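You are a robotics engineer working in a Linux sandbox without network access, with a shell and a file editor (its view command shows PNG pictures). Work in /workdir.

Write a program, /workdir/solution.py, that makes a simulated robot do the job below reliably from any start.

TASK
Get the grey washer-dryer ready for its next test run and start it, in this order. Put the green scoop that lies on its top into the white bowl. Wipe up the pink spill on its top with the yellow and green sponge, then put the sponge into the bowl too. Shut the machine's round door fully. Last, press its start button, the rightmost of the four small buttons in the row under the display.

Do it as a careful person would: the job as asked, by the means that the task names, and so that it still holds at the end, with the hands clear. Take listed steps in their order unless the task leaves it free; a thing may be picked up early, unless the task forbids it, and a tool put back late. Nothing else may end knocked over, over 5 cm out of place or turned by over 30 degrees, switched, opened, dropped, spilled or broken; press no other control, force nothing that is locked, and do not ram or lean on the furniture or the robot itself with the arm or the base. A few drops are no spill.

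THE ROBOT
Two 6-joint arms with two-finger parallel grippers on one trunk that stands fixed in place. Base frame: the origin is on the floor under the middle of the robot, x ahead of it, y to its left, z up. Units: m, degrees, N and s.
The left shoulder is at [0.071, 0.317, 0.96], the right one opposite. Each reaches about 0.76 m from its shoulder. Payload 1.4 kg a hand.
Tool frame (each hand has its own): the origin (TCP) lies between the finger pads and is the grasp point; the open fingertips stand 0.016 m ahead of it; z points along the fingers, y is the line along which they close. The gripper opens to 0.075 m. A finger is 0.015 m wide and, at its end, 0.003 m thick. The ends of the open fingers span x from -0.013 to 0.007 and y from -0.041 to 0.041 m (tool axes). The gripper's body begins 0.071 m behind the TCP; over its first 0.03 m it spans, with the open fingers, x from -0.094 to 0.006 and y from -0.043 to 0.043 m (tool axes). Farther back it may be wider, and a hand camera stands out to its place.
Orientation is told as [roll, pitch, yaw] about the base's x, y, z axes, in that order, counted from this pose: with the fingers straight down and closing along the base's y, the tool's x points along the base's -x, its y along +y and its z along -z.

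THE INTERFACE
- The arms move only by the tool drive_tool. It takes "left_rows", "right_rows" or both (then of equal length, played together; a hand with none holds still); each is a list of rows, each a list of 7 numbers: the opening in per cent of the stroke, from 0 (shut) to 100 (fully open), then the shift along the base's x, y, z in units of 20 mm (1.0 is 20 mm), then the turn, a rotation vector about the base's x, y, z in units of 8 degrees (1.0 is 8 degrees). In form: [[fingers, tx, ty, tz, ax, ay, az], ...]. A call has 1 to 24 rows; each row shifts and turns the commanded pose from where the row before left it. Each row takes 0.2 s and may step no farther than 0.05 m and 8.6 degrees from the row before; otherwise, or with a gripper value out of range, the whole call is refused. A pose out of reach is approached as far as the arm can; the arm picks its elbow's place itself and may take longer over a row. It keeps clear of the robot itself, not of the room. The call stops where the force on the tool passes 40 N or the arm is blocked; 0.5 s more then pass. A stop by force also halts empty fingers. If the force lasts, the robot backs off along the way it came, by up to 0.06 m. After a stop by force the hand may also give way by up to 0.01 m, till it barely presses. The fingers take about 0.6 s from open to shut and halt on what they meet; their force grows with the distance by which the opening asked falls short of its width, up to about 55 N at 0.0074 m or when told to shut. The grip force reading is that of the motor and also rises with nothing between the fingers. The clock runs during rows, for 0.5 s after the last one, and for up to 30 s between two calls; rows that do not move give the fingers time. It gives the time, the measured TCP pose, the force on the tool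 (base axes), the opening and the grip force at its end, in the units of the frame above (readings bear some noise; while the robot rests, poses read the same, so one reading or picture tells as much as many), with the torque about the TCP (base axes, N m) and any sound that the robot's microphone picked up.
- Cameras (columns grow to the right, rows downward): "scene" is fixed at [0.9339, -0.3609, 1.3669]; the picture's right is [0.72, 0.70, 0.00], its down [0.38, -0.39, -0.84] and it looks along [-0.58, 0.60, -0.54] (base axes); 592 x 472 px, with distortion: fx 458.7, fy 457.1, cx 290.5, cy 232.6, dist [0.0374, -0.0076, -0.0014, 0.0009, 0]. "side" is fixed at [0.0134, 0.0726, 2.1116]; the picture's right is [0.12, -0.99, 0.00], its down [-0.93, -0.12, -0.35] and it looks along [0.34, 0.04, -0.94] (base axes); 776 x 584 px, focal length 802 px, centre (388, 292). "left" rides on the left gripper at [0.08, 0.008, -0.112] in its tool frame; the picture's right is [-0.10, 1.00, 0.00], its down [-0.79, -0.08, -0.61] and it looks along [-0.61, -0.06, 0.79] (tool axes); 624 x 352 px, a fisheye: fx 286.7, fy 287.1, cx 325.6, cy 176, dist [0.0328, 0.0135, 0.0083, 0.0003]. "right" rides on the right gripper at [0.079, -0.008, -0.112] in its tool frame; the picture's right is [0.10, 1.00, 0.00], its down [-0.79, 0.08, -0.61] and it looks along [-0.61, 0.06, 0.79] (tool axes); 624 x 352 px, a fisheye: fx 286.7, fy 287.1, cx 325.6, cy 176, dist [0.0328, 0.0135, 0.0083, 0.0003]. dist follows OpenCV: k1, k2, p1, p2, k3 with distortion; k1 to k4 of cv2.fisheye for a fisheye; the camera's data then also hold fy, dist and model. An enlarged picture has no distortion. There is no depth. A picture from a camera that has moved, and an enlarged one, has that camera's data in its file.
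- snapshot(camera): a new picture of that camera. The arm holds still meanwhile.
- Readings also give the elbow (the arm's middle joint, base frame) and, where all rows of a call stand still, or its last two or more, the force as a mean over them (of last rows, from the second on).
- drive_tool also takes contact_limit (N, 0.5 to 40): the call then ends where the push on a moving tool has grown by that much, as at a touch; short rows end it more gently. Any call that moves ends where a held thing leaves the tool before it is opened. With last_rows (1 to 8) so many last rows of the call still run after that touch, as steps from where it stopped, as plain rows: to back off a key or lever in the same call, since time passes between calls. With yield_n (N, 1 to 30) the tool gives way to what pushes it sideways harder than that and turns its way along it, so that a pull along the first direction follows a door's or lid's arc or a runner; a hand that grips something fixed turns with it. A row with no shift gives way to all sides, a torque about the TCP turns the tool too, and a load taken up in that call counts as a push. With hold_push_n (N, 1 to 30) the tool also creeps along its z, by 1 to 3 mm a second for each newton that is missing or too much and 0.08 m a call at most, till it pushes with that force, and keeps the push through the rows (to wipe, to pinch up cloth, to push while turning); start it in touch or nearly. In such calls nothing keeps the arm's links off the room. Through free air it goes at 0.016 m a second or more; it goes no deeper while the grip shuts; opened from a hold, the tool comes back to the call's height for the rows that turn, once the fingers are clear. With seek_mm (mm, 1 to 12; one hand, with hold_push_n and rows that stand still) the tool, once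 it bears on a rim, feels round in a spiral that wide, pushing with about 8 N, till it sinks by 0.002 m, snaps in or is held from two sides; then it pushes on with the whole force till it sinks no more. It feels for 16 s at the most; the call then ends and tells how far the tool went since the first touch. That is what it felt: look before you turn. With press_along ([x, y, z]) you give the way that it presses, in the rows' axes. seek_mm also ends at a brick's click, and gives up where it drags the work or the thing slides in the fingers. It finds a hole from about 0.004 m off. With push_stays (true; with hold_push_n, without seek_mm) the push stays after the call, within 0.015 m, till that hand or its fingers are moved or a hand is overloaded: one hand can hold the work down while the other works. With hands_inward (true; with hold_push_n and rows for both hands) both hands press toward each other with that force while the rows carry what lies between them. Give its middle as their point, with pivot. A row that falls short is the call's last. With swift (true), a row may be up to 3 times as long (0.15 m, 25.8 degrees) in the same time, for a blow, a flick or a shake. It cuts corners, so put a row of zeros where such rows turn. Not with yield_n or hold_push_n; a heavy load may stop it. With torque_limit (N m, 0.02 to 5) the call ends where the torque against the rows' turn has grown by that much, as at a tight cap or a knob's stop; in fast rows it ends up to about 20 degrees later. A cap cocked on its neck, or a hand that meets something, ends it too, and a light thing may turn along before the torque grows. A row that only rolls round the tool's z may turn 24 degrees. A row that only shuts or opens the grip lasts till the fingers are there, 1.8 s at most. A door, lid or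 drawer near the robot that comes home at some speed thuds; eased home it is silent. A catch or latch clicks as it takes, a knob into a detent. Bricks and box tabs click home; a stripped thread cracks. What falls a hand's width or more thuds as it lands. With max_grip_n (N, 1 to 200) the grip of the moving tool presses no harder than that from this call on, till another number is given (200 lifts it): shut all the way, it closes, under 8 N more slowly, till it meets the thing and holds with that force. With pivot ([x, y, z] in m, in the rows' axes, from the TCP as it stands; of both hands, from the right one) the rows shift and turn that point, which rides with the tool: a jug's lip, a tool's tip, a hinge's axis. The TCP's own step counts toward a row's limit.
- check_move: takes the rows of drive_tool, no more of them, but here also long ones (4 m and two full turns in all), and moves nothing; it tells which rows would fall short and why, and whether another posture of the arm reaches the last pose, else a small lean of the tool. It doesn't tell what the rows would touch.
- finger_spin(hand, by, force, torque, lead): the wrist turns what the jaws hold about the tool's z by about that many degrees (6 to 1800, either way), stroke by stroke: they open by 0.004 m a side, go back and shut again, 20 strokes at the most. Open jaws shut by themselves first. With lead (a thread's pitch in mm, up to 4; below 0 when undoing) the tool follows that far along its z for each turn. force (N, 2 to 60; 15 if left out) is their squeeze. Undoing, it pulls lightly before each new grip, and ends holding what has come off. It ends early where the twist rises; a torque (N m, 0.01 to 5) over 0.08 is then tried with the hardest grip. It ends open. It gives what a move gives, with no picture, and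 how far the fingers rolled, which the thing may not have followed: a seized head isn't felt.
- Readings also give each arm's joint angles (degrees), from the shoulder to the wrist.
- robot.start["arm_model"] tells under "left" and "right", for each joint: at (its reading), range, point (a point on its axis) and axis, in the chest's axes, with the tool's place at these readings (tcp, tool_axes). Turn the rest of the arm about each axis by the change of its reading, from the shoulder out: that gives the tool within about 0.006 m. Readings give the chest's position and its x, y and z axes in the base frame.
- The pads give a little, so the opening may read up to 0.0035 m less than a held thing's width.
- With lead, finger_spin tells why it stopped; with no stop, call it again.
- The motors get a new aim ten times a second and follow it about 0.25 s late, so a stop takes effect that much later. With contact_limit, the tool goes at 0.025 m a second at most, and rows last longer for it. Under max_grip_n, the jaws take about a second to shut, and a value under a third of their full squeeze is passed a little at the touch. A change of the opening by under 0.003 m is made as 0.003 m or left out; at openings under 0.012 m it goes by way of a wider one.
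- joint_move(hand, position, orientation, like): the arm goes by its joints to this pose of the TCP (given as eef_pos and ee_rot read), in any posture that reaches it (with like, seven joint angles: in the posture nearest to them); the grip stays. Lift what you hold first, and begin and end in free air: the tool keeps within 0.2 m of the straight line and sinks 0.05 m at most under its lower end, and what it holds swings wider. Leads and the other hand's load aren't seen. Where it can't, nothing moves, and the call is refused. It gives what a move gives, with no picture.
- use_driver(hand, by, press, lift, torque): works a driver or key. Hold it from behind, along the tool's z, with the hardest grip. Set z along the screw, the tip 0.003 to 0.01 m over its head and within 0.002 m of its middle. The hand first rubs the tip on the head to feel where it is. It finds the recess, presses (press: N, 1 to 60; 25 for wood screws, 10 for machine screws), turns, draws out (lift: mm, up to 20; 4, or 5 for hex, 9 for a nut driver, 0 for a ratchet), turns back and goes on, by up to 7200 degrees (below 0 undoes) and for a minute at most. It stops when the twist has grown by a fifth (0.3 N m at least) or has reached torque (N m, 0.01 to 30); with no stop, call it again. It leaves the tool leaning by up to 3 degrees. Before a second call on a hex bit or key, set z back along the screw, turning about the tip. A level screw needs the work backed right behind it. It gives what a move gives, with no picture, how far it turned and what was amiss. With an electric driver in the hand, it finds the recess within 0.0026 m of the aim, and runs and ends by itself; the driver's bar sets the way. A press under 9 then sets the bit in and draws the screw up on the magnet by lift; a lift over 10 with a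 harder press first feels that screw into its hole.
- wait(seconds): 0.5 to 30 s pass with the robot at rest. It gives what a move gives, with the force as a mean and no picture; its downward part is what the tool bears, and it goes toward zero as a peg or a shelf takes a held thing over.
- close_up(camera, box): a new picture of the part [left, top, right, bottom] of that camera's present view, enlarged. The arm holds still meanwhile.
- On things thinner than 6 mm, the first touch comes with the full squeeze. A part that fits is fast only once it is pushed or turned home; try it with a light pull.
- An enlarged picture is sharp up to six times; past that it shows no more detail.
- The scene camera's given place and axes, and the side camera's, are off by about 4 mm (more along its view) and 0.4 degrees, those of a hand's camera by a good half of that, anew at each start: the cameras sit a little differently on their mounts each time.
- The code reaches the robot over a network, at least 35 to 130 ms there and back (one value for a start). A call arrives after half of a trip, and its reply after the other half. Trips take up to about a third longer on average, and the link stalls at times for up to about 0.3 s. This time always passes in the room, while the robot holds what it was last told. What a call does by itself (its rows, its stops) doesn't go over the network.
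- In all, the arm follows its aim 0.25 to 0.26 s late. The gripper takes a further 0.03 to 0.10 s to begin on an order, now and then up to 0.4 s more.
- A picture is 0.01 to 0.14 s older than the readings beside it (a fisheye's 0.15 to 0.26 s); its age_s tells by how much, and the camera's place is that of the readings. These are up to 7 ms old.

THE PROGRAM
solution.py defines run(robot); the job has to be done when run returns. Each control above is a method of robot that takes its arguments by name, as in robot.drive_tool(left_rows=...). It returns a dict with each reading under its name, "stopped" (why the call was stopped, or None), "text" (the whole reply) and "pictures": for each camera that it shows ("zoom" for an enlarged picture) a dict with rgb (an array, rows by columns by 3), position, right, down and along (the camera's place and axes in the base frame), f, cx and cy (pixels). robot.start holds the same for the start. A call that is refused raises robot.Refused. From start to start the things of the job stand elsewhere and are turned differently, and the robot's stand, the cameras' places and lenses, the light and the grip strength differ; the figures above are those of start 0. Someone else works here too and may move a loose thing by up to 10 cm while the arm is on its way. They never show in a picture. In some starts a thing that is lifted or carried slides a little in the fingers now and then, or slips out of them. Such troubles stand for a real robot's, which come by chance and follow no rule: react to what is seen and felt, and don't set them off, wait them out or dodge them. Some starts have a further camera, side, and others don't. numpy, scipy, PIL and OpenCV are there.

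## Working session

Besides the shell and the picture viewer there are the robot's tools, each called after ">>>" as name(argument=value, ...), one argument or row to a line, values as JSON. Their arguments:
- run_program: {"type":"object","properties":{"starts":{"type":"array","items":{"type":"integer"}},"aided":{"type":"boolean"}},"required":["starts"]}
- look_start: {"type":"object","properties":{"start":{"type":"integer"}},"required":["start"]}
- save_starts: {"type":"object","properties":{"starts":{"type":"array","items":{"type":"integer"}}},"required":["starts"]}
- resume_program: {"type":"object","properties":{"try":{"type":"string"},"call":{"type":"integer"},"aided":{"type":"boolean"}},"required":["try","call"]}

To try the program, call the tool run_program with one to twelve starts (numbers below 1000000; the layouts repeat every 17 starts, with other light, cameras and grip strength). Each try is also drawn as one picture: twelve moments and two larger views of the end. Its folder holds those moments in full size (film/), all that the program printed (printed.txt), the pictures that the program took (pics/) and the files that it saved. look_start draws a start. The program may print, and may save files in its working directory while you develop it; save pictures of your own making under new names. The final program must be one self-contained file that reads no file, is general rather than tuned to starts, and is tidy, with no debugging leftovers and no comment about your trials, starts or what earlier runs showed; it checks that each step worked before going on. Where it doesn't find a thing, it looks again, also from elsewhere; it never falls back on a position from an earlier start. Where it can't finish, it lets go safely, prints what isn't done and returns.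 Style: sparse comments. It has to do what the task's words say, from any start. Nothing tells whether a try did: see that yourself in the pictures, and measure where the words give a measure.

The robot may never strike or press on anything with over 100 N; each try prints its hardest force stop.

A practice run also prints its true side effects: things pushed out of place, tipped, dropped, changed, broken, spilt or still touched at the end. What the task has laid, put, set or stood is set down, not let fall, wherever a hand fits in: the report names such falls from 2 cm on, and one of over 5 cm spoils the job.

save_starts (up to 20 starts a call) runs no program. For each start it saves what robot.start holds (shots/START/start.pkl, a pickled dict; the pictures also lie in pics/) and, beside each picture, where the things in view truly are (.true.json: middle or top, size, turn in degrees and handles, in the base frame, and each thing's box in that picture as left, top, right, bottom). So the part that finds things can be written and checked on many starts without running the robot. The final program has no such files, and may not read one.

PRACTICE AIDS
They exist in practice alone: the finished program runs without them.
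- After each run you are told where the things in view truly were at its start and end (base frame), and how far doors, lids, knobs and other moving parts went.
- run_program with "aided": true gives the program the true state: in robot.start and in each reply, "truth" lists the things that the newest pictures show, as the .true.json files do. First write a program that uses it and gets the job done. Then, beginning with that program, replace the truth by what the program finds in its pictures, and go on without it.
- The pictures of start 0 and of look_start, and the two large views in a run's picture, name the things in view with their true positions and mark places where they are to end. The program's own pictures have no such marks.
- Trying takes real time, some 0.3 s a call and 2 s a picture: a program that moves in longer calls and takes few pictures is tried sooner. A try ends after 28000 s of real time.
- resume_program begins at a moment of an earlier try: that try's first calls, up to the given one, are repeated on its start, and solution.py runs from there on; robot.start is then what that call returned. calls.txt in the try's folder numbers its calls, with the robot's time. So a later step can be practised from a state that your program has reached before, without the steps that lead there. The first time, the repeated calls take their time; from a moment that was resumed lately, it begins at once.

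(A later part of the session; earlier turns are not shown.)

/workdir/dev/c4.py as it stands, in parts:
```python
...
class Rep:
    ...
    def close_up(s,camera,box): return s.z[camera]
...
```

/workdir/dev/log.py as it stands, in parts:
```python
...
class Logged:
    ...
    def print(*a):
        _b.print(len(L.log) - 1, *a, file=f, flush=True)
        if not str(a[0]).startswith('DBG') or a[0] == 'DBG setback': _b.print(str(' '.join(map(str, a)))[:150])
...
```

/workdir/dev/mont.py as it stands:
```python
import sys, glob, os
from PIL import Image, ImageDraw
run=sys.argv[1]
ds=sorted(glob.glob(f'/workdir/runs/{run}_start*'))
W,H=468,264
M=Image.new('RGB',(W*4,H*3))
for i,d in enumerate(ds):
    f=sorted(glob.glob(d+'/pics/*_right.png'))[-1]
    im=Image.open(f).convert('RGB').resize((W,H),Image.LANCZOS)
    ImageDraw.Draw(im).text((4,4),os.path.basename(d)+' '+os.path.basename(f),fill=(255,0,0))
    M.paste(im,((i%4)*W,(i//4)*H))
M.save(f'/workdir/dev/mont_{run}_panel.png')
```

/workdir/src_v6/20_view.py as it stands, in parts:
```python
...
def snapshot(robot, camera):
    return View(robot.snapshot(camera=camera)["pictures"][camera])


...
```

```bash
cd /workdir && cat src/40_things.py; ls runs/041_start413 runs/041_start413/pics | head -150; ls runs/041_start413/film
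```

```text
def ring(radius, z, count=20):
    a = np.linspace(0, 2 * np.pi, count, endpoint=False)
    return np.stack(np.broadcast_arrays(radius * np.cos(a), radius * np.sin(a), z), -1)


def lattice(xs, ys, zs):
    return np.stack(np.meshgrid(xs, ys, zs), -1).reshape(-1, 3)


def box_distance(points, low, high):
    out = np.maximum(np.subtract(low, points), np.subtract(points, high))
    return np.linalg.norm(np.maximum(out, 0), axis=-1) + np.minimum(out.max(-1), 0)


class Bowl:
    PROFILE = np.array([[0, 0.006], [0.05, 0.006], [0.07, 0.025], [0.081, 0.05], [0.087, 0.1]])
    RADIUS, HEIGHT = PROFILE[-1]
    UNSEEN = (9.0, 0.0)  # in nobody's way

    def __init__(self, xy, solid=False):
        self.foot, self.solid = np.array([*xy[:2], TOP_Z]), solid

    def off_axis(self, points):
        return np.linalg.norm((points - self.foot)[..., :2], axis=-1)

    def distance(self, points):
        r, h, gap = self.off_axis(points), points[..., 2] - TOP_Z, np.inf
        for (r0, h0), (dr, dh) in zip(self.PROFILE, np.diff(self.PROFILE, axis=0)):
            t = np.clip(((r - r0) * dr + (h - h0) * dh) / (dr * dr + dh * dh), 0, 1)
            gap = np.minimum(gap, np.hypot(r - r0 - t * dr, h - h0 - t * dh))
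        return np.where((self.drop(points) > 0) & (h < self.HEIGHT), -gap, gap) if self.solid else gap

    def drop(self, points):
        """How far the points lie above the bowl's inner surface."""
        return points[..., 2] - TOP_Z - np.interp(self.off_axis(points), *self.PROFILE.T)

    def outline(self, view, rim_only=False):
        rings = np.vstack([ring(r, h, 36) for r, h in self.PROFILE[-1 if rim_only else 1:]])
        return hull_mask(view, [rings + self.foot])


def hull_mask(view, parts, grow=0):
    mask = np.zeros(view.hidden.shape, np.uint8)
    for points in parts:
        pixels = np.clip(np.rint(view.project(points)), -3000, 3000).astype(np.int32)
        cv2.fillConvexPoly(mask, cv2.convexHull(pixels), 1)
    return cv2.dilate(mask, np.ones((2 * grow + 1,) * 2, np.uint8)) > 0


def overlap(a, b):
    return (a & b).sum() / max((a | b).sum(), 1)


def find_bowl(views, machine):
    """The place on the top where a circle of the rim's size and height follows an edge all round."""
    spokes = ring(1.0, 0.0, 72)

    def support(middles):
        total, count = 0, 0
        for view in views:
            rim = middles[:, None] + Bowl.RADIUS * spokes
            here = view.project(rim)
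            along = unit(np.roll(here, 1, 1) - np.roll(here, -1, 1) + 1e-9)
            across = along[..., ::-1] * [1, -1]
            grey = np.log(view.rgb.mean(-1) + 8)
            a, b, c = (view.at(here + k * across, grey) for k in (-2, 0, 2))
            d, e = (view.at(here + k * along, grey) for k in (-2, 2))
            edge = np.maximum(np.maximum(2 * b - a - c, 0) + abs(a - c) - 2 * abs(d - e), 0)
            seen = view.shows(here) & (b > np.log(0.45 * machine.white(view).mean()))
            total, count = total + (edge / (edge + 0.04) * seen).sum(1), count + seen.sum(1)
        return total / (count + 20 * len(views))

    middles = machine.grid(0.006, Bowl.HEIGHT)[6:-6, 6:-6].reshape(-1, 3)
    for span, keep in ((0.004, 12), (0.001, 1)):
        near = np.linspace(-span, span, 5)
        middles = (middles[np.argsort(-support(middles))[:keep], None] + lattice(near, near, [0])).reshape(-1, 3)
    score = support(middles)
    print('DBG support', score.max().round(2))
    return Bowl(middles[score.argmax()]) if score.max() > 0.25 else None


# The fingers close on point along axis; they may be turned by leeway (degrees) and raised by play.
Grip = namedtuple("Grip", "point axis leeway play cost")


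class Thing:
    """A loose thing: its convex parts, the ways it can lie and be gripped, and its pose T when last seen."""

    LYING = np.array([0.03, 0.03, 0.0015, 0, 0, 1.0])
    TRACKED = np.array([0.03, 0.03, 0.0015, 0, 0, 0.05])
    HELD = np.array([0.008, 0.003, 0.008, 0.2, 0.2, 0.2])

    def __init__(self, name, parts, lies, hues, grips, squeeze, release):
        self.name, self.parts, self.lies, self.hues = name, parts, lies, hues
        self.grips, self.squeeze, self.release = grips, squeeze, release
        self.points = np.vstack(parts)
        self.T = None

    def distance(self, points, T=None):
        local = apply(inv(self.T if T is None else T), points)
        return np.min([box_distance(local, part.min(0), part.max(0)) for part in self.parts], 0)

    def pixels(self, view, machine):
        white = machine.white(view)
        red, green, blue = np.moveaxis(view.rgb / white, -1, 0)
        tint = np.stack([green - red, green - blue], -1) / (green[..., None] + 0.06)
        soft = cv2.GaussianBlur(tint, (0, 0), 1.2)
        hue = np.degrees(np.arctan2(soft[..., 1], soft[..., 0]))
        mask = (np.linalg.norm(tint, axis=-1) > 0.19) & (hue > self.hues[0]) & (hue < self.hues[1])
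        return ndimage.binary_opening(mask & ~view.hidden, np.ones((2, 2)))

    def outline(self, view, machine, T):
        """Its pixels about the pose T."""
        mask = self.pixels(view, machine)
        labels = ndimage.label(ndimage.binary_dilation(mask, iterations=2))[0]
        touched = np.bincount(labels[mask & hull_mask(view, [apply(T, part) for part in self.parts], 6)])
        return ndimage.binary_fill_holes(ndimage.binary_closing(mask & np.isin(labels, np.flatnonzero(touched >= 60))))

    def misfit(self, T, eye, rays):
        """How far the rays pass outside the outline of the thing at T, in radians."""
        ahead = unit(rays.mean(0))
        side = unit(np.cross(ahead, [0.3, 0.5, 0.1]))
        basis = np.stack([side, np.cross(ahead, side), ahead], 1)
        seen, gaps = rays @ basis, []
        seen = seen[:, :2] / seen[:, 2:]
        for part in self.parts:
            flat = (apply(T, part) - eye) @ basis
            flat = flat[:, :2] / np.maximum(flat[:, 2:], 0.01)
            hull = flat[cv2.convexHull(flat.astype(np.float32), returnPoints=False)[:, 0]]
            normals = unit(np.roll(hull, -1, 0) - hull + 1e-12)[:, ::-1] * [1, -1]
            gaps.append((seen @ normals.T - (hull * normals).sum(1)).max(1))
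        return np.min(gaps, 0)

    def fit(self, view, blob, guesses, spread):
        """The pose near one of the guesses whose outline matches the blob, and their overlap."""
        if not blob.any():
            return 0, guesses[0]
        contours = cv2.findContours(blob.astype(np.uint8), cv2.RETR_EXTERNAL, cv2.CHAIN_APPROX_NONE)[0]
        edge = np.vstack(contours)[:, 0]
        edge = edge[::max(1, len(edge) // 120)]
        free = ndimage.binary_erosion(~view.hidden, iterations=2)[edge[:, 1], edge[:, 0]]
        rays, fits = view.rays(edge), []
        for guess in guesses:
            def residuals(x):
                gap = self.misfit(nudged(guess, x * spread), view.T[:3, 3], rays) * view.focal[0] + 0.5
                return np.r_[np.where(gap > 0, gap / (1 + gap ** 2) ** 0.2, free * np.arcsinh(gap)), 2 * x]

            result = least_squares(residuals, np.zeros(6), max_nfev=25, ftol=1e-3)
            T = nudged(guess, result.x * spread)
            model = hull_mask(view, [apply(T, part) for part in self.parts]) & ~view.hidden
            fits.append((overlap(model, blob), T))
        return max(fits, key=lambda fit: fit[0])

    def find(self, view, machine):
        """Its pose on the machine's top and how well that matches the picture."""
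        mask = self.pixels(view, machine)
        labels, count = ndimage.label(ndimage.binary_dilation(mask, iterations=2))
        sizes, best = np.bincount(labels[mask], minlength=count + 1), (0, None)
        for label in np.argsort(-sizes)[:8]:
            blob = ndimage.binary_fill_holes(ndimage.binary_closing(mask & (labels == label)))
            if blob.sum() < 40:
                break
            middle = view.on_level(np.argwhere(blob).mean(0)[::-1], TOP_Z + 0.02)
            area = blob.sum() * (np.linalg.norm(middle - view.T[:3, 3]) / view.focal[0]) ** 2
            if machine.inset(middle) < 0 or not 3e-4 < area < 0.016:
                continue
            for rank, lie in enumerate(self.lies):
                if best[0] > 0.87:
                    break
                middle[2] = TOP_Z - (self.points @ lie.T)[:, 2].min()
                guesses = pose(middle, euler("z", np.arange(0, 360, 45)) @ lie)
                match, T = self.fit(view, blob, guesses, self.LYING)
                best = max(best, (match - 0.04 * (rank > 0), T), key=lambda fit: fit[0])
        return best


def make_scoop():
    cup = np.vstack([ring(0.021, 0.014), ring(0.0175, -0.014)]) - [0.025, 0, 0]
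    handle = lattice(np.linspace(-0.005, 0.068, 8), [-0.0075, 0.0075], [0.011, 0.014])
    lies = [np.eye(3), euler("x", 180), euler("xy", 83, 8), euler("xy", -83, 8), euler("y", 18)]
    grips = [Grip([0.02, 0, 0.0125], [0, 1, 0], leeway=25, play=0, cost=0),
             Grip([0.02, 0, 0.0125], [0, 0, 1], leeway=25, play=0.005, cost=1),
             Grip([-0.025, 0, 0.004], [0, 1, 0], leeway=25, play=0.008, cost=6),
             Grip([-0.025, 0, 0], [0, 0, 1], leeway=15, play=0.008, cost=3)]
    return Thing("scoop", [cup, handle], lies, (0, 31), grips, squeeze=25, release=0.018)


def make_sponge():
    corners = lattice([-0.0385, 0, 0.0385], [-0.0235, 0.0235], [-0.0155, 0.0155])
    block = (corners[:, None] + ring(0.0085, 0, 8)).reshape(-1, 3)
    lies = [np.eye(3), euler("x", 90), euler("y", 90)]
    grips = [Grip([0, 0, 0], [0, 1, 0], leeway=1, play=0.012, cost=0),
             Grip([0, 0, 0], [0, 0, 1], leeway=8, play=0.012, cost=0)]
    return Thing("sponge", [block], lies, (31, 116), grips, squeeze=11, release=0.04)


def find_spill(view, machine):
    """Over a 2 mm grid on the top: which cells the picture shows, and which of them are pink."""
    cells = machine.grid(0.002)
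    pixels = view.project(cells)
    colour = view.at(pixels) / machine.white(view)
    red, green, blue = np.moveaxis(np.log(colour + 0.02), -1, 0)
    seen = view.shows(pixels) & (colour.mean(-1) > 0.4) & (red - green > -0.12) & (green - blue < 0.2)
    seen = ndimage.binary_erosion(seen, iterations=2) & (machine.inset(cells) > 0.012)
    pink = (red + blue) / 2 - green
    pink -= np.median(pink[seen]) if seen.any() else 0
    return seen, ndimage.binary_opening(seen & (pink > 0.045) & (red - green > 0.05), np.ones((2, 2)))
runs/041_start413:
calls.txt
film
film.png
pics
printed.txt
solution.py

runs/041_start413/pics:
000_left.json
000_left.png
000_right.json
000_right.png
000_scene.json
000_scene.png
000_side.json
000_side.png
001_left.json
001_left.png
002_zoom.json
002_zoom.png
003_zoom.json
003_zoom.png
007_left.json
007_left.png
008_zoom.json
008_zoom.png
009_zoom.json
009_zoom.png
012_left.json
012_left.png
013_zoom.json
013_zoom.png
014_zoom.json
014_zoom.png
015_left.json
015_left.png
018_left.json
018_left.png
022_left.json
022_left.png
027_left.json
027_left.png
029_left.json
029_left.png
032_left.json
032_left.png
033_left.json
033_left.png
034_zoom.json
034_zoom.png
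035_zoom.json
035_zoom.png
038_left.json
038_left.png
039_left.json
039_left.png
040_zoom.json
040_zoom.png
041_zoom.json
041_zoom.png
045_left.json
045_left.png
046_left.json
046_left.png
047_zoom.json
047_zoom.png
048_zoom.json
048_zoom.png
056_left.json
056_left.png
057_zoom.json
057_zoom.png
058_zoom.json
058_zoom.png
061_left.json
061_left.png
062_zoom.json
062_zoom.png
063_zoom.json
063_zoom.png
065_left.json
065_left.png
066_zoom.json
066_zoom.png
067_zoom.json
067_zoom.png
073_left.json
073_left.png
074_zoom.json
074_zoom.png
075_zoom.json
075_zoom.png
076_left.json
076_left.png
080_left.json
080_left.png
083_left.json
083_left.png
088_left.json
088_left.png
091_left.json
091_left.png
092_left.json
092_left.png
093_zoom.json
093_zoom.png
094_zoom.json
094_zoom.png
108_left.json
108_left.png
112_left.json
112_left.png
113_zoom.json
113_zoom.png
114_zoom.json
114_zoom.png
116_left.json
116_left.png
117_left.json
117_left.png
118_zoom.json
118_zoom.png
119_zoom.json
119_zoom.png
123_left.json
123_left.png
124_left.json
124_left.png
125_zoom.json
125_zoom.png
126_zoom.json
126_zoom.png
129_left.json
129_left.png
130_left.json
130_left.png
131_zoom.json
131_zoom.png
132_zoom.json
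132_zoom.png
141_left.json
141_left.png
142_zoom.json
142_zoom.png
143_zoom.json
143_zoom.png
149_zoom.json
149_zoom.png
150_zoom.json
00_0s.png
01_28s.png
02_43s.png
03_62s.png
04_86s.png
05_103s.png
06_116s.png
07_146s.png
08_179s.png
09_218s.png
10_242s.png
11_279s.png
```

```bash
cd /workdir && cat mk.sh fin.sh dev/ex9.py dev/tl.py dev/lib.py; ls dev | head -100; cat runs/041_start426/calls.txt | tr '\n' ';'
```

```text
#!/bin/bash
cd /workdir; (cat src/*.py; echo "NOSIDE=${1:-0}"; cat $2 dev/log.py) > solution.py; python3 -m py_compile solution.py
#!/bin/bash
cd /workdir; cat src/*.py | grep -v DBG > solution.py; python3 -m py_compile solution.py; wc -l solution.py

_slide = Arm.slide
def slide(self, T, rest=2):
    a = twist_between(self.T, T) / 0.85
    _slide(self, T, rest)
    t = self.robot.log[-1][2]['text']
    print('DBG settle', (1000 * a[:3]).round(1), np.degrees(a[3:]).round(1), 'aim', self.chain.joints(self.aim).round(1), 'read', self.chain.joints(self.reading).round(1), t[t.find('out of reach') - 80:][:200] if 'out of reach' in t else '')
Arm.slide = slide
def run(robot):
    top = TopWork(Scene(robot))
    for i in range(3):
        try:
            top.spot_bowl(); top.spot(top.scoop); top.reach_for(top.scoop)
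        except Failed as e:
            print('DBG failed', e)
        top.recover()
from lib import *
import re
r,s=sys.argv[1].split(':'); d=f'runs/{int(r):03d}_start{s}'; a,b=int(sys.argv[2]),int(sys.argv[3]); L=runlog(sys.argv[1]); D={}
for l in open(d+'/dbg.txt'):
    p=l.split(None,2)
    if p[0].isdigit() and not re.match('support|in bowl|spill|!!',p[2]): D.setdefault(int(p[0]),[]).append(re.sub(' +',' ',re.sub(r'0.852 \] True.*','',p[2].strip()))[:int(os.environ.get('W',48))])
last=None; out=[]
for i,(n,k,o) in enumerate(L):
    if a<=i<=b:
        if n=='drive_tool' and len(sys.argv)>4 and len(list(k.values())[0])>2: h='left' if 'left_rows' in k else 'right'; out.append(re.sub(' +',' ',f'{i} {ylr(readT(o,h))} F{np.round(o[h+"_contact_force"]).astype(int)}'))
        for x in D.get(i,[]):
            if x.startswith('bowl'):
                v=np.array([float(t) for t in x[6:].split()[:2]])
                if last is not None and np.linalg.norm(v-last)<0.004: continue
                last=v
            out.append(f'{i} {x}')
print(' | '.join(out))
import sys,glob,os,pickle; sys.path[:0]=['/workdir']
from tr import *; from mont import mont
for _f in sorted(glob.glob('/workdir/src/*.py')): exec(compile(open(_f).read(),_f,'exec'))
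np.set_printoptions(precision=4,suppress=True,linewidth=200)
SHOTS=[s for s in sorted(map(int,os.listdir('/workdir/shots'))) if os.path.exists(f'/workdir/shots/{s}/start.pkl')]
def runlog(n): return pickle.load(open(glob.glob(f'/workdir/runs/{int(n):03d}_*/log.pkl')[0],'rb'))
def true_machine(T):
    o=np.array(T['grey washer-dryer door']['pivot']); o[2]=TOP_Z
    return Machine(pose(o,euler('z',-45))@pose([0.202,0.0125,0]))
def outline(M):
    t=np.linspace(0,TOP_SIZE,40);h=TOP_SIZE/2
    return np.vstack([M.point(t-h,0,0),M.point(t-h,TOP_SIZE,0),M.point(-h,t,0),M.point(h,t,0)])
def dots(im,px,c,r=1):
    for p in np.reshape(px,(-1,2)):
        if np.all(np.abs(p)<5000): cv2.circle(im,(int(round(p[0])),int(round(p[1]))),r,c,-1)
def readT(r,h): return pose(r[h+'_eef_pos'],euler('xyz',*r[h+'_ee_rot'])@np.diag([-1,1,-1]))
def tw(t): return '%s %s'%((t[:3]*1000).round(1),np.degrees(t[3:]).round(1))
def ylr(T):
    y,r,l=Rotation.from_matrix(T[:3,:3]).as_euler('ZXY',degrees=True); return '%s y%.0f l%.0f r%.0f'%(T[:3,3].round(3),y,wrap(180-l),r)
class Fake:
    def __init__(s,st): s.start=st
def rl(d): return pickle.load(open(glob.glob(f'/workdir/runs/{d}/log.pkl')[0],'rb'))
def runlog(n):
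    n=str(n); r,_,s=n.partition(':'); return rl(f'{int(r):03d}_start{s or "*"}')
a1.py
a10.py
a2.py
a3.py
a4.py
a5.py
a6.py
a7.py
a8.py
a9.py
b1.py
b2.py
b3.py
b4.py
b5.py
b6.py
b7.py
b8.py
c1.py
c1.txt
c2.py
c3.py
c4.py
c5.py
cam0.py
d1.py
disp.py
e1.py
e2.py
e3.py
e4.py
e5.py
ed.py
ex1.py
ex2.py
ex2b.py
ex3.py
ex4.py
ex5.py
ex6.py
ex7.py
ex8.py
ex9.py
lib.py
log.py
m1.py
m2.py
m316.png
mont.py
mont_023_panel.png
mont_038_panel.png
mont_038_top.png
mont_038_wipe.png
mont_203.png
mont_316.png
mont_moves.png
mont_taps.png
reach.py
show.py
sm.sh
t.py
t2.py
tapr.py
tapx.py
tl.py
trace.py
1 4.0 s snapshot;2 4.2 s close_up;3 4.3 s close_up;4 13.1 s drive_tool;5 15.7 s drive_tool;6 15.8 s snapshot;7 16.0 s close_up;8 16.2 s close_up;9 23.5 s drive_tool;10 24.9 s drive_tool;11 25.1 s snapshot;12 25.2 s close_up;13 25.4 s close_up;14 26.0 s snapshot;15 27.6 s drive_tool;16 28.6 s drive_tool;17 28.7 s snapshot;18 30.2 s drive_tool;19 31.3 s drive_tool;20 32.3 s drive_tool;21 33.3 s drive_tool;22 33.4 s snapshot;23 34.8 s drive_tool;24 36.0 s drive_tool;25 37.0 s drive_tool;26 41.9 s drive_tool;27 42.0 s snapshot;28 44.2 s drive_tool;29 44.3 s snapshot;30 48.7 s drive_tool;31 48.8 s snapshot;32 49.0 s snapshot;33 49.1 s close_up;34 49.3 s close_up;35 54.1 s drive_tool;36 54.2 s snapshot;37 54.4 s snapshot;38 54.6 s close_up;39 54.7 s close_up;40 57.3 s drive_tool;41 59.1 s drive_tool;42 59.2 s snapshot;43 59.4 s snapshot;44 59.6 s close_up;45 59.8 s close_up;46 63.4 s drive_tool;47 65.0 s drive_tool;48 67.0 s drive_tool;49 71.1 s drive_tool;50 71.2 s snapshot;51 71.4 s close_up;52 71.5 s close_up;53 75.7 s drive_tool;54 75.8 s snapshot;55 76.0 s close_up;56 76.2 s close_up;57 80.2 s drive_tool;58 80.3 s snapshot;59 80.5 s close_up;60 80.6 s close_up;61 83.6 s drive_tool;62 89.4 s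 drive_tool;63 92.5 s drive_tool;64 92.6 s snapshot;65 92.7 s close_up;66 92.9 s close_up;67 93.4 s snapshot;68 94.8 s drive_tool;69 95.8 s drive_tool;70 95.9 s snapshot;71 97.8 s drive_tool;72 98.9 s drive_tool;73 99.0 s snapshot;74 100.4 s drive_tool;75 101.4 s drive_tool;76 105.8 s drive_tool;77 105.9 s snapshot;78 108.3 s drive_tool;79 108.4 s snapshot;80 108.6 s snapshot;81 108.8 s close_up;82 108.9 s close_up;83 116.9 s drive_tool;84 120.5 s drive_tool;85 122.9 s drive_tool;86 128.4 s drive_tool;87 133.9 s drive_tool;88 136.9 s drive_tool;89 138.3 s drive_tool;90 140.0 s drive_tool;91 142.4 s drive_tool;92 147.9 s drive_tool;93 153.4 s drive_tool;94 157.6 s drive_tool;95 159.0 s drive_tool;96 159.2 s snapshot;97 164.8 s drive_tool;98 167.1 s drive_tool;99 167.2 s snapshot;100 167.3 s close_up;101 167.5 s close_up;102 169.7 s drive_tool;103 169.8 s snapshot;104 169.9 s snapshot;105 170.1 s close_up;106 170.2 s close_up;107 176.3 s drive_tool;108 176.4 s snapshot;109 176.6 s snapshot;110 176.8 s close_up;111 176.9 s close_up;112 179.1 s drive_tool;113 180.9 s drive_tool;114 181.1 s snapshot;115 181.2 s snapshot;116 181.4 s close_up;117 181.5 s close_up;118 186.2 s drive_tool;119 187.8 s drive_tool;120 189.9 s drive_tool;121 194.9 s drive_tool;122 195.0 s snapshot;123 195.2 s close_up;124 195.3 s close_up;125 201.5 s drive_tool;126 202.5 s drive_tool;127 208.7 s drive_tool;128 209.9 s drive_tool;129 210.1 s close_up;130 210.2 s close_up;131 210.3 s snapshot;132 216.5 s drive_tool;133 220.1 s drive_tool;134 225.5 s drive_tool;135 229.6 s drive_tool;136 230.8 s drive_tool;137 232.0 s drive_tool;138 233.2 s drive_tool;139 234.5 s drive_tool;140 235.7 s drive_tool;141 236.9 s drive_tool;142 238.1 s drive_tool;143 239.4 s drive_tool;144 240.6 s drive_tool;145 242.0 s drive_tool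;146 245.2 s drive_tool;147 248.1 s drive_tool;148 249.4 s drive_tool;149 249.5 s snapshot;150 251.0 s drive_tool;151 252.2 s drive_tool;152 252.3 s snapshot;153 254.2 s wait;154 254.3 s snapshot;155 256.2 s wait;156 256.3 s snapshot;157 258.1 s wait;158 258.2 s snapshot;159 259.5 s drive_tool;160 260.5 s drive_tool;161 260.6 s snapshot;162 261.9 s drive_tool;163 263.0 s drive_tool;164 263.1 s snapshot;165 265.4 s drive_tool;166 266.4 s drive_tool;167 268.6 s drive_tool;168 270.1 s drive_tool;169 271.3 s drive_tool;170 271.4 s snapshot;171 273.3 s wait;172 273.4 s snapshot;173 275.2 s wait;174 275.3 s snapshot;175 277.2 s wait;176 277.3 s snapshot;177 280.2 s drive_tool;178 285.6 s drive_tool;179 289.1 s drive_tool;
```

```bash
cd /workdir && cat mont.py dev/log.py; ls runs/041_start426/pics | grep png | tr '\n' ' '; python3 - <<'E'
import cv2,numpy as np
def m(d,names,out):
    ims=[cv2.resize(cv2.imread(f'{d}/{n}.png'),(624,400)) for n in names]
    rows=[np.hstack(ims[i:i+3]) for i in range(0,len(ims),3)]
    cv2.imwrite(out,np.vstack(rows))
m('runs/041_start413',['pics/130_left','pics/131_zoom','pics/132_zoom','pics/141_left','pics/142_zoom','film/08_179s'],'dev/m413.png')
E
```

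```text
import sys,cv2,numpy as np
def mont(ims,cols=2,out='pics/m.png',scale=1):
    ims=[cv2.imread(i) if isinstance(i,str) else np.ascontiguousarray(i[...,::-1]) for i in ims]
    h=max(i.shape[0] for i in ims);w=max(i.shape[1] for i in ims)
    rows=-(-len(ims)//cols);M=np.zeros((rows*h,cols*w,3),np.uint8)
    for k,i in enumerate(ims): M[k//cols*h:k//cols*h+i.shape[0],k%cols*w:k%cols*w+i.shape[1]]=i
    if scale!=1: M=cv2.resize(M,None,fx=scale,fy=scale,interpolation=cv2.INTER_AREA if scale<1 else cv2.INTER_CUBIC)
    cv2.imwrite('/workdir/'+out,M)
if __name__=='__main__': mont(sys.argv[3:],int(sys.argv[1]),scale=float(sys.argv[2]))

import pickle as _pk, sys as _sys, io as _io, builtins as _b
class Logged:
    def __init__(s, r):
        s.r = r; s.start = r.start; s.Refused = r.Refused; s.log = [('start', {}, r.start)]
        if NOSIDE: s.start = dict(r.start, pictures={k: v for k, v in r.start['pictures'].items() if k != 'side'})
    def __getattr__(s, n):
        f = getattr(s.r, n)
        def g(**k):
            o = f(**k); s.log.append((n, k, o))
            x = {a: o[a] for a in o if o[a] and not a.startswith(('left_', 'right_', 'chest', 'time', 'text', 'pictures', 'taken', 'truth', 'stops so', 'stopped in')) and 'allow' not in a and 'times' not in a}
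            if x: print('DBG !!', x)
            return o
        return g
_run = run
def run(robot):
    global print
    L = Logged(robot); f = open('dbg.txt', 'w'); np.set_printoptions(suppress=True, linewidth=200)
    def print(*a):
        _b.print(len(L.log) - 1, *a, file=f, flush=True)
        if not str(a[0]).startswith('DBG') or a[0] == 'DBG setback': _b.print(str(' '.join(map(str, a)))[:150])
    try: _run(L)
    finally: _pk.dump(L.log, open('log.pkl', 'wb'))
000_left.png 000_right.png 000_scene.png 000_side.png 001_left.png 002_zoom.png 003_zoom.png 007_left.png 008_zoom.png 009_zoom.png 013_left.png 014_zoom.png 015_zoom.png 016_left.png 020_left.png 025_left.png 032_left.png 034_left.png 037_left.png 038_left.png 039_zoom.png 040_zoom.png 043_left.png 044_left.png 045_zoom.png 046_zoom.png 049_left.png 051_left.png 052_zoom.png 053_zoom.png 060_left.png 061_zoom.png 062_zoom.png 064_left.png 065_zoom.png 066_zoom.png 069_left.png 070_zoom.png 071_zoom.png 077_left.png 078_zoom.png 079_zoom.png 080_left.png 084_left.png 087_left.png 093_left.png 095_left.png 096_left.png 097_zoom.png 098_zoom.png 117_left.png 121_left.png 122_zoom.png 123_zoom.png 125_left.png 126_left.png 127_zoom.png 128_zoom.png 131_left.png 132_left.png 133_zoom.png 134_zoom.png 137_left.png 138_left.png 139_zoom.png 140_zoom.png 146_left.png 147_zoom.png 148_zoom.png 154_zoom.png 155_zoom.png 156_right.png 177_right.png 180_right.png 182_right.png 185_right.png 187_right.png 190_right.png 193_right.png 200_right.png 202_right.png 204_right.png 206_right.png 
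```

View /workdir/dev/m413.png

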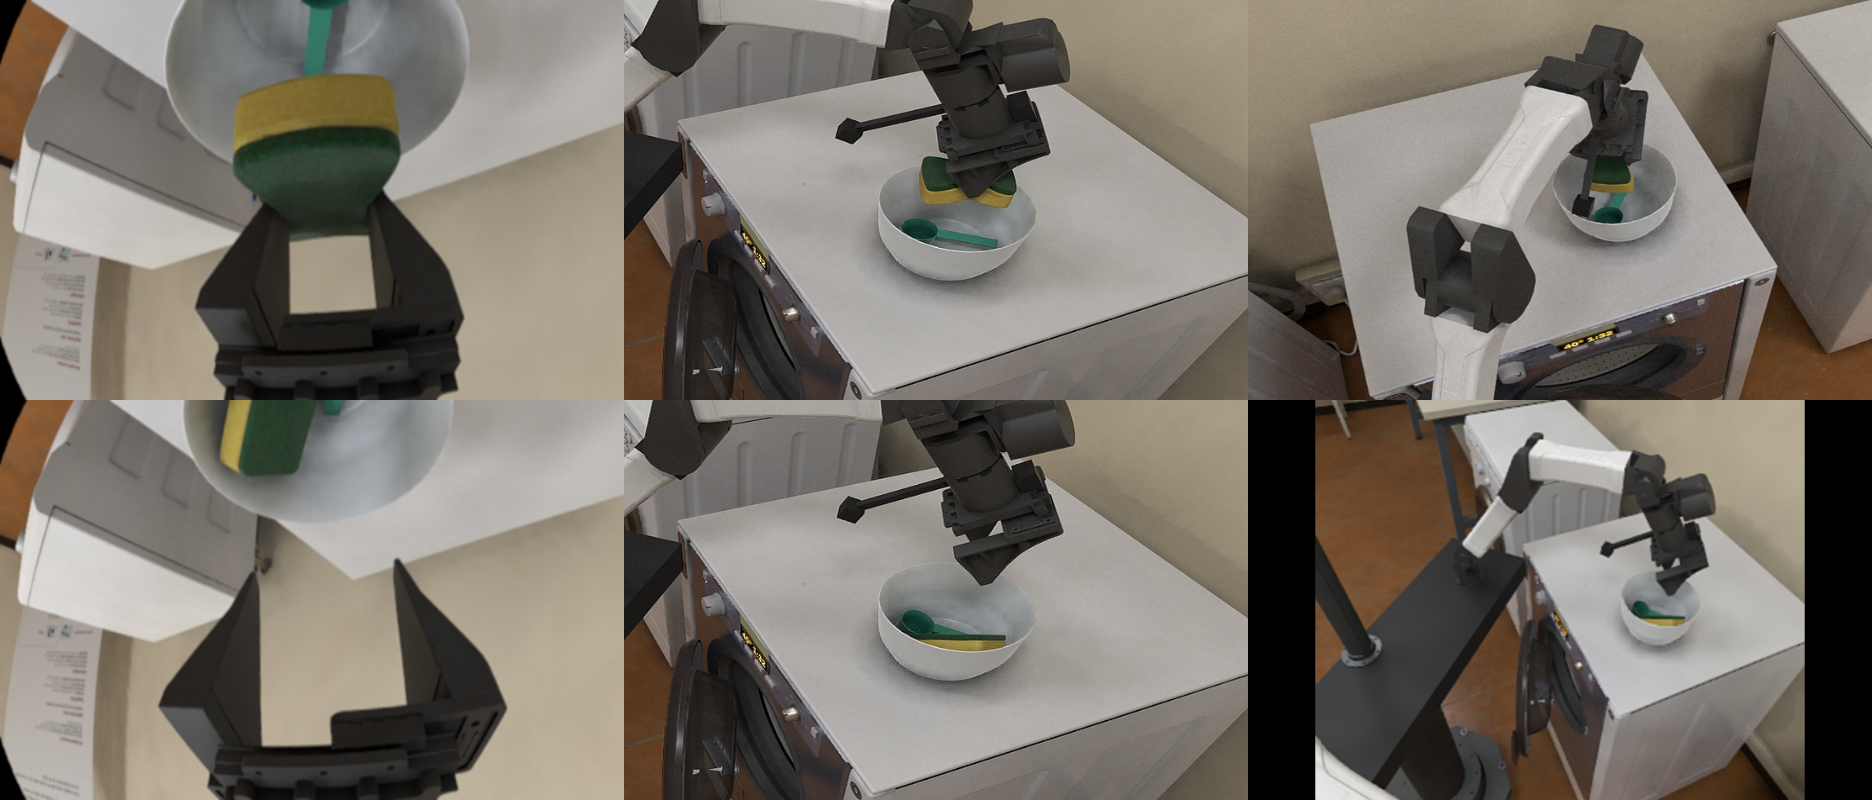

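```bash
cd /workdir && cat > solution.py <<'E'
def run(robot):
    s=robot.start
    print({k:s[k] for k in s if k.startswith('left') or k in('heard','stopped','time')})
    print(s['text'][:600])
    robot.snapshot(camera='left')
    robot.close_up(camera='scene',box=[190,140,400,330])
    if True:
        try: robot.snapshot(camera='side')
        except Exception as e: print(e)
E
```

```text
(no output)
```

>>> resume_program(
  try="041_start413",
  call=115,
)

```text
start 413: the program ran to its end; ended at 172 s after 3 calls; force stops 0; side effects: sponge is still touched; picture: runs/042_start413/film.png
truly, at the start (base frame, m): powder scoop middle [0.581, 0.51, 0.866], turned -45.0 degrees; weighing bowl middle [0.556, 0.337, 0.902], turned -45.0 degrees; sponge middle [0.322, 0.528, 0.868]; grey washer-dryer door middle [0.267, 0.228, 0.552], turned to 25.0 degrees (shut 0.0, open 135.0); grey washer-dryer start button middle [0.369, 0.249, 0.784], slid to -0.0 (shut 0.0, open 0.002); grey washer-dryer power button middle [0.209, 0.408, 0.817], slid to -0.0 (shut 0.0, open 0.002); grey washer-dryer program dial middle [0.241, 0.363, 0.797], turned to 45.0 degrees (shut 0.0, open 315.0); grey washer-dryer delay button middle [0.297, 0.321, 0.784], slid to -0.0 (shut 0.0, open 0.002); grey washer-dryer rinse plus button middle [0.321, 0.297, 0.784], slid to -0.0 (shut 0.0, open 0.002); masking tape strip middle [0.33, 0.289, 0.831], turned -45.0 degrees; grey washer-dryer prewash button middle [0.345, 0.273, 0.784], slid to -0.0 (shut 0.0, open 0.002)
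truly, at the end (base frame, m): powder scoop middle [0.561, 0.341, 0.867], turned 4.0 degrees; weighing bowl middle [0.556, 0.337, 0.902], turned -45.0 degrees; sponge middle [0.565, 0.337, 0.898]; grey washer-dryer door middle [0.267, 0.228, 0.552], turned to 25.0 degrees (shut 0.0, open 135.0); grey washer-dryer start button middle [0.369, 0.249, 0.784], slid to -0.0 (shut 0.0, open 0.002); grey washer-dryer drum light button middle [0.456, 0.162, 0.814], slid to -0.0 (shut 0.0, open 0.002); grey washer-dryer spin dial middle [0.416, 0.192, 0.796], turned to 30.0 degrees (shut -90.0, open 90.0); masking tape strip middle [0.33, 0.289, 0.831], turned -45.0 degrees; grey washer-dryer prewash button middle [0.345, 0.273, 0.784], slid to -0.0 (shut 0.0, open 0.002); grey washer-dryer rinse plus button middle [0.321, 0.297, 0.784], slid to -0.0 (shut 0.0, open 0.002); grey washer-dryer delay button middle [0.297, 0.321, 0.784], slid to -0.0 (shut 0.0, open 0.002); grey washer-dryer program dial middle [0.241, 0.363, 0.797], turned to 45.0 degrees (shut 0.0, open 315.0); grey washer-dryer power button middle [0.209, 0.408, 0.817], slid to -0.0 (shut 0.0, open 0.002); grey washer-dryer drum middle [0.576, 0.526, 0.557], turned to 0.0 degrees (shut 0.0, open 360.0)
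truly, parts that move: grey washer-dryer door turns from 0 (shut) to 135 (open) degrees: 25 at the start, 25 to 25 on the way, 25 at the end; grey washer-dryer start button slides from 0 (shut) to 2 (open) mm: -0 at the start, -0 to -0 on the way, -0 at the end; grey washer-dryer power button slides from 0 (shut) to 2 (open) mm: -0 at the start, -0 to -0 on the way, -0 at the end; grey washer-dryer program dial turns from 0 (shut) to 315 (open) degrees: 45 at the start, 45 to 45 on the way, 45 at the end; grey washer-dryer delay button slides from 0 (shut) to 2 (open) mm: -0 at the start, -0 to -0 on the way, -0 at the end; grey washer-dryer rinse plus button slides from 0 (shut) to 2 (open) mm: -0 at the start, -0 to -0 on the way, -0 at the end; grey washer-dryer prewash button slides from 0 (shut) to 2 (open) mm: -0 at the start, -0 to -0 on the way, -0 at the end; grey washer-dryer spin dial turns from -90 (shut) to 90 (open) degrees: 30 at the start, 30 to 30 on the way, 30 at the end
{'stopped': None, 'time': 171.7, 'left_eef_pos': [0.5666, 0.3379, 0.9015], 'left_ee_rot': [-2.0, -32.1, 19.2], 'left_contact_force': [3.2, 0.2, 2.9], 'left_mean force': [3.38, 0.13, 3.52], 'left_ft_torque': [-0.02, 0.03, -0.02], 'left_width': 0.0422, 'left_finger_force': 7.5, 'left_joint angles': [-3.3, 34.9, 0.0, 79.9, 33.7, 96.5, 13.5], 'left_elbow': [0.231, 0.31, 1.177], "left joints allow a turn about the tool's z of": [130.0, -100.0]}
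time: 171.7
left_eef_pos: [0.5666, 0.3379, 0.9015]
left_ee_rot: [-2.0, -32.1, 19.2]
left_contact_force: [3.2, 0.2, 2.9]
left_mean force: [3.38, 0.13, 3.52]
left_ft_torque: [-0.02, 0.03, -0.02]
left_width: 0.0422
left_finger_force: 7.5
left_joint angles: [-3.3, 34.9, 0.0, 79.9, 33.7, 96.5, 13.5]
left_elbow: [0.231, 0.31, 1.177]
right_eef_pos: [0.3989, -0.2987, 0.8843]
right_ee_rot: [0.4, -0.4, 0.4]
right_contact_force: [-0.8, 0.6, 0.6]
right_mean force: [-0.01, -0.13, 0.18]
right_ft_torque: [0.02, 0.02, 0.0]
right_width: 0.075
right_finger_force: 0.0
right_joint angles: [0.1, 26.8, 0.0, 93.2, 5
```

>>> resume_program(
  try="041_start413",
  call=116,
)

```text
start 413: the program ran to its end; ended at 174 s after 3 calls; force stops 0; side effects: none; picture: runs/043_start413/film.png
truly, at the start (base frame, m): powder scoop middle [0.581, 0.51, 0.866], turned -45.0 degrees; weighing bowl middle [0.556, 0.337, 0.902], turned -45.0 degrees; sponge middle [0.322, 0.528, 0.868]; grey washer-dryer door middle [0.267, 0.228, 0.552], turned to 25.0 degrees (shut 0.0, open 135.0); grey washer-dryer start button middle [0.369, 0.249, 0.784], slid to -0.0 (shut 0.0, open 0.002); grey washer-dryer power button middle [0.209, 0.408, 0.817], slid to -0.0 (shut 0.0, open 0.002); grey washer-dryer program dial middle [0.241, 0.363, 0.797], turned to 45.0 degrees (shut 0.0, open 315.0); grey washer-dryer delay button middle [0.297, 0.321, 0.784], slid to -0.0 (shut 0.0, open 0.002); grey washer-dryer rinse plus button middle [0.321, 0.297, 0.784], slid to -0.0 (shut 0.0, open 0.002); masking tape strip middle [0.33, 0.289, 0.831], turned -45.0 degrees; grey washer-dryer prewash button middle [0.345, 0.273, 0.784], slid to -0.0 (shut 0.0, open 0.002)
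truly, at the end (base frame, m): powder scoop middle [0.554, 0.339, 0.864], turned 3.0 degrees; weighing bowl middle [0.556, 0.337, 0.902], turned -45.0 degrees; sponge middle [0.565, 0.335, 0.892]; grey washer-dryer door middle [0.267, 0.228, 0.552], turned to 25.0 degrees (shut 0.0, open 135.0); grey washer-dryer start button middle [0.369, 0.249, 0.784], slid to -0.0 (shut 0.0, open 0.002); grey washer-dryer drum light button middle [0.456, 0.162, 0.814], slid to -0.0 (shut 0.0, open 0.002); grey washer-dryer spin dial middle [0.416, 0.192, 0.796], turned to 30.0 degrees (shut -90.0, open 90.0); masking tape strip middle [0.33, 0.289, 0.831], turned -45.0 degrees; grey washer-dryer prewash button middle [0.345, 0.273, 0.784], slid to -0.0 (shut 0.0, open 0.002); grey washer-dryer rinse plus button middle [0.321, 0.297, 0.784], slid to -0.0 (shut 0.0, open 0.002); grey washer-dryer delay button middle [0.297, 0.321, 0.784], slid to -0.0 (shut 0.0, open 0.002); grey washer-dryer program dial middle [0.241, 0.363, 0.797], turned to 45.0 degrees (shut 0.0, open 315.0); grey washer-dryer power button middle [0.209, 0.408, 0.817], slid to -0.0 (shut 0.0, open 0.002); grey washer-dryer drum middle [0.576, 0.526, 0.557], turned to 0.0 degrees (shut 0.0, open 360.0)
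truly, parts that move: grey washer-dryer door turns from 0 (shut) to 135 (open) degrees: 25 at the start, 25 to 25 on the way, 25 at the end; grey washer-dryer start button slides from 0 (shut) to 2 (open) mm: -0 at the start, -0 to -0 on the way, -0 at the end; grey washer-dryer power button slides from 0 (shut) to 2 (open) mm: -0 at the start, -0 to -0 on the way, -0 at the end; grey washer-dryer program dial turns from 0 (shut) to 315 (open) degrees: 45 at the start, 45 to 45 on the way, 45 at the end; grey washer-dryer delay button slides from 0 (shut) to 2 (open) mm: -0 at the start, -0 to -0 on the way, -0 at the end; grey washer-dryer rinse plus button slides from 0 (shut) to 2 (open) mm: -0 at the start, -0 to -0 on the way, -0 at the end; grey washer-dryer prewash button slides from 0 (shut) to 2 (open) mm: -0 at the start, -0 to -0 on the way, -0 at the end; grey washer-dryer drum light button slides from 0 (shut) to 2 (open) mm: -0 at the start, -0 to -0 on the way, -0 at the end
{'stopped': None, 'time': 173.7, 'left_eef_pos': [0.5639, 0.3375, 0.9001], 'left_ee_rot': [-1.9, -31.4, 19.4], 'left_contact_force': [0.2, 0.0, 1.5], 'left_mean force': [0.28, 0.08, 1.81], 'left_ft_torque': [0.01, -0.08, -0.02], 'left_width': 0.075, 'left_finger_force': 0.0, 'left_joint angles': [-3.3, 34.9, 0.0, 79.9, 34.4, 96.5, 13.8], 'left_elbow': [0.231, 0.31, 1.177], "left joints allow a turn about the tool's z of": [130.0, -100.0]}
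time: 173.7
left_eef_pos: [0.5639, 0.3375, 0.9001]
left_ee_rot: [-1.9, -31.4, 19.4]
left_contact_force: [0.2, 0.0, 1.5]
left_mean force: [0.28, 0.08, 1.81]
left_ft_torque: [0.01, -0.08, -0.02]
left_width: 0.075
left_finger_force: 0.0
left_joint angles: [-3.3, 34.9, 0.0, 79.9, 34.4, 96.5, 13.8]
left_elbow: [0.231, 0.31, 1.177]
right_eef_pos: [0.3989, -0.2987, 0.8843]
right_ee_rot: [0.4, -0.4, 0.4]
right_contact_force: [-0.8, 0.6, 0.6]
right_mean force: [0.0, -0.07, 0.11]
right_ft_torque: [0.02, 0.02, 0.0]
right_width: 0.075
right_finger_force: 0.0
right_joint angles: [0.1, 26.8, 0.0, 93.2, 59.6
```

>>> resume_program(
  try="041_start426",
  call=120,
)

```text
start 426: the program ran to its end; ended at 190 s after 3 calls; force stops 0; side effects: sponge is still touched; picture: runs/044_start426/film.png
truly, at the start (base frame, m): powder scoop middle [0.687, 0.474, 0.866], turned -45.0 degrees; weighing bowl middle [0.662, 0.301, 0.902], turned -45.0 degrees; sponge middle [0.429, 0.492, 0.868]; grey washer-dryer door middle [0.373, 0.192, 0.552], turned to 25.0 degrees (shut 0.0, open 135.0); grey washer-dryer start button middle [0.475, 0.213, 0.784], slid to -0.0 (shut 0.0, open 0.002); grey washer-dryer power button middle [0.315, 0.373, 0.817], slid to -0.0 (shut 0.0, open 0.002); grey washer-dryer program dial middle [0.347, 0.327, 0.797], turned to 45.0 degrees (shut 0.0, open 315.0); grey washer-dryer delay button middle [0.403, 0.285, 0.784], slid to -0.0 (shut 0.0, open 0.002); slim washer temperature dial middle [-0.113, 0.846, 0.762], turned to 30.0 degrees (shut -90.0, open 90.0); grey washer-dryer rinse plus button middle [0.427, 0.261, 0.784], slid to -0.0 (shut 0.0, open 0.002); masking tape strip middle [0.436, 0.254, 0.831], turned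 -45.0 degrees
truly, at the end (base frame, m): powder scoop middle [0.659, 0.29, 0.864], turned 24.0 degrees; weighing bowl middle [0.662, 0.301, 0.902], turned -45.0 degrees; sponge middle [0.672, 0.307, 0.888]; grey washer-dryer door middle [0.373, 0.192, 0.552], turned to 25.0 degrees (shut 0.0, open 135.0); grey washer-dryer start button middle [0.475, 0.213, 0.784], slid to -0.0 (shut 0.0, open 0.002); grey washer-dryer drum light button middle [0.562, 0.126, 0.814], slid to -0.0 (shut 0.0, open 0.002); grey washer-dryer spin dial middle [0.522, 0.157, 0.796], turned to 30.0 degrees (shut -90.0, open 90.0); masking tape strip middle [0.436, 0.254, 0.831], turned -45.0 degrees; grey washer-dryer prewash button middle [0.451, 0.237, 0.784], slid to -0.0 (shut 0.0, open 0.002); grey washer-dryer rinse plus button middle [0.427, 0.261, 0.784], slid to -0.0 (shut 0.0, open 0.002); grey washer-dryer delay button middle [0.403, 0.285, 0.784], slid to -0.0 (shut 0.0, open 0.002); grey washer-dryer program dial middle [0.347, 0.327, 0.797], turned to 45.0 degrees (shut 0.0, open 315.0); grey washer-dryer power button middle [0.315, 0.373, 0.817], slid to -0.0 (shut 0.0, open 0.002); grey washer-dryer drum middle [0.682, 0.491, 0.557], turned to 0.0 degrees (shut 0.0, open 360.0)
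truly, parts that move: grey washer-dryer door turns from 0 (shut) to 135 (open) degrees: 25 at the start, 25 to 25 on the way, 25 at the end; grey washer-dryer start button slides from 0 (shut) to 2 (open) mm: -0 at the start, -0 to -0 on the way, -0 at the end; grey washer-dryer power button slides from 0 (shut) to 2 (open) mm: -0 at the start, -0 to -0 on the way, -0 at the end; grey washer-dryer program dial turns from 0 (shut) to 315 (open) degrees: 45 at the start, 45 to 45 on the way, 45 at the end; grey washer-dryer delay button slides from 0 (shut) to 2 (open) mm: -0 at the start, -0 to -0 on the way, -0 at the end; slim washer temperature dial turns from -90 (shut) to 90 (open) degrees: 30 at the start, 30 to 30 on the way, 30 at the end; grey washer-dryer rinse plus button slides from 0 (shut) to 2 (open) mm: -0 at the start, -0 to -0 on the way, -0 at the end; grey washer-dryer prewash button slides from 0 (shut) to 2 (open) mm: -0 at the start, -0 to -0 on the way, -0 at the end
{'stopped': None, 'time': 189.9, 'left_eef_pos': [0.6659, 0.3058, 0.9044], 'left_ee_rot': [0.7, -37.1, -3.6], 'left_contact_force': [-6.1, 0.2, -0.3], 'left_mean force': [-6.8, 0.43, 0.03], 'left_ft_torque': [-0.05, -0.04, -0.05], 'left_width': 0.0746, 'left_finger_force': 0.1, 'left_joint angles': [-0.9, 58.4, 0.0, 39.9, 44.7, 87.9, -3.6], 'left_elbow': [0.3051, 0.3041, 1.0979], "left joints allow a turn about the tool's z of": [110.0, -120.0]}
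time: 189.9
left_eef_pos: [0.6659, 0.3058, 0.9044]
left_ee_rot: [0.7, -37.1, -3.6]
left_contact_force: [-6.1, 0.2, -0.3]
left_mean force: [-6.8, 0.43, 0.03]
left_ft_torque: [-0.05, -0.04, -0.05]
left_width: 0.0746
left_finger_force: 0.1
left_joint angles: [-0.9, 58.4, 0.0, 39.9, 44.7, 87.9, -3.6]
left_elbow: [0.3051, 0.3041, 1.0979]
right_eef_pos: [0.3976, -0.299, 0.8841]
right_ee_rot: [0.4, -0.1, 0.2]
right_contact_force: [-0.4, -0.1, 0.5]
right_mean force: [0.08, 0.11, 0.05]
right_ft_torque: [-0.01, 0.04, -0.02]
right_width: 0.075
right_finger_force: 0.1
right_joint angles: [0.0, 26.8, 0.0,
```

```bash
cd /workdir && ls runs/042_start413/pics runs/043_start413/pics runs/044_start426/pics | grep png | tr '\n' ' '; python3 - <<'E'
import cv2,numpy as np,glob
ims=[]
for d in ['042_start413','043_start413','044_start426']:
    l=sorted(glob.glob(f'runs/{d}/pics/*_left.png'))[-1]; z=sorted(glob.glob(f'runs/{d}/pics/*_zoom.png'))[-1]
    ims.append(np.vstack([cv2.imread(l),cv2.resize(cv2.imread(z),(624,560))]))
cv2.imwrite('dev/m413.png',np.hstack(ims))
E
```

```text
138_left.png 139_zoom.png 140_side.png 140_left.png 141_zoom.png 142_side.png 146_left.png 147_zoom.png 148_side.png 
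```

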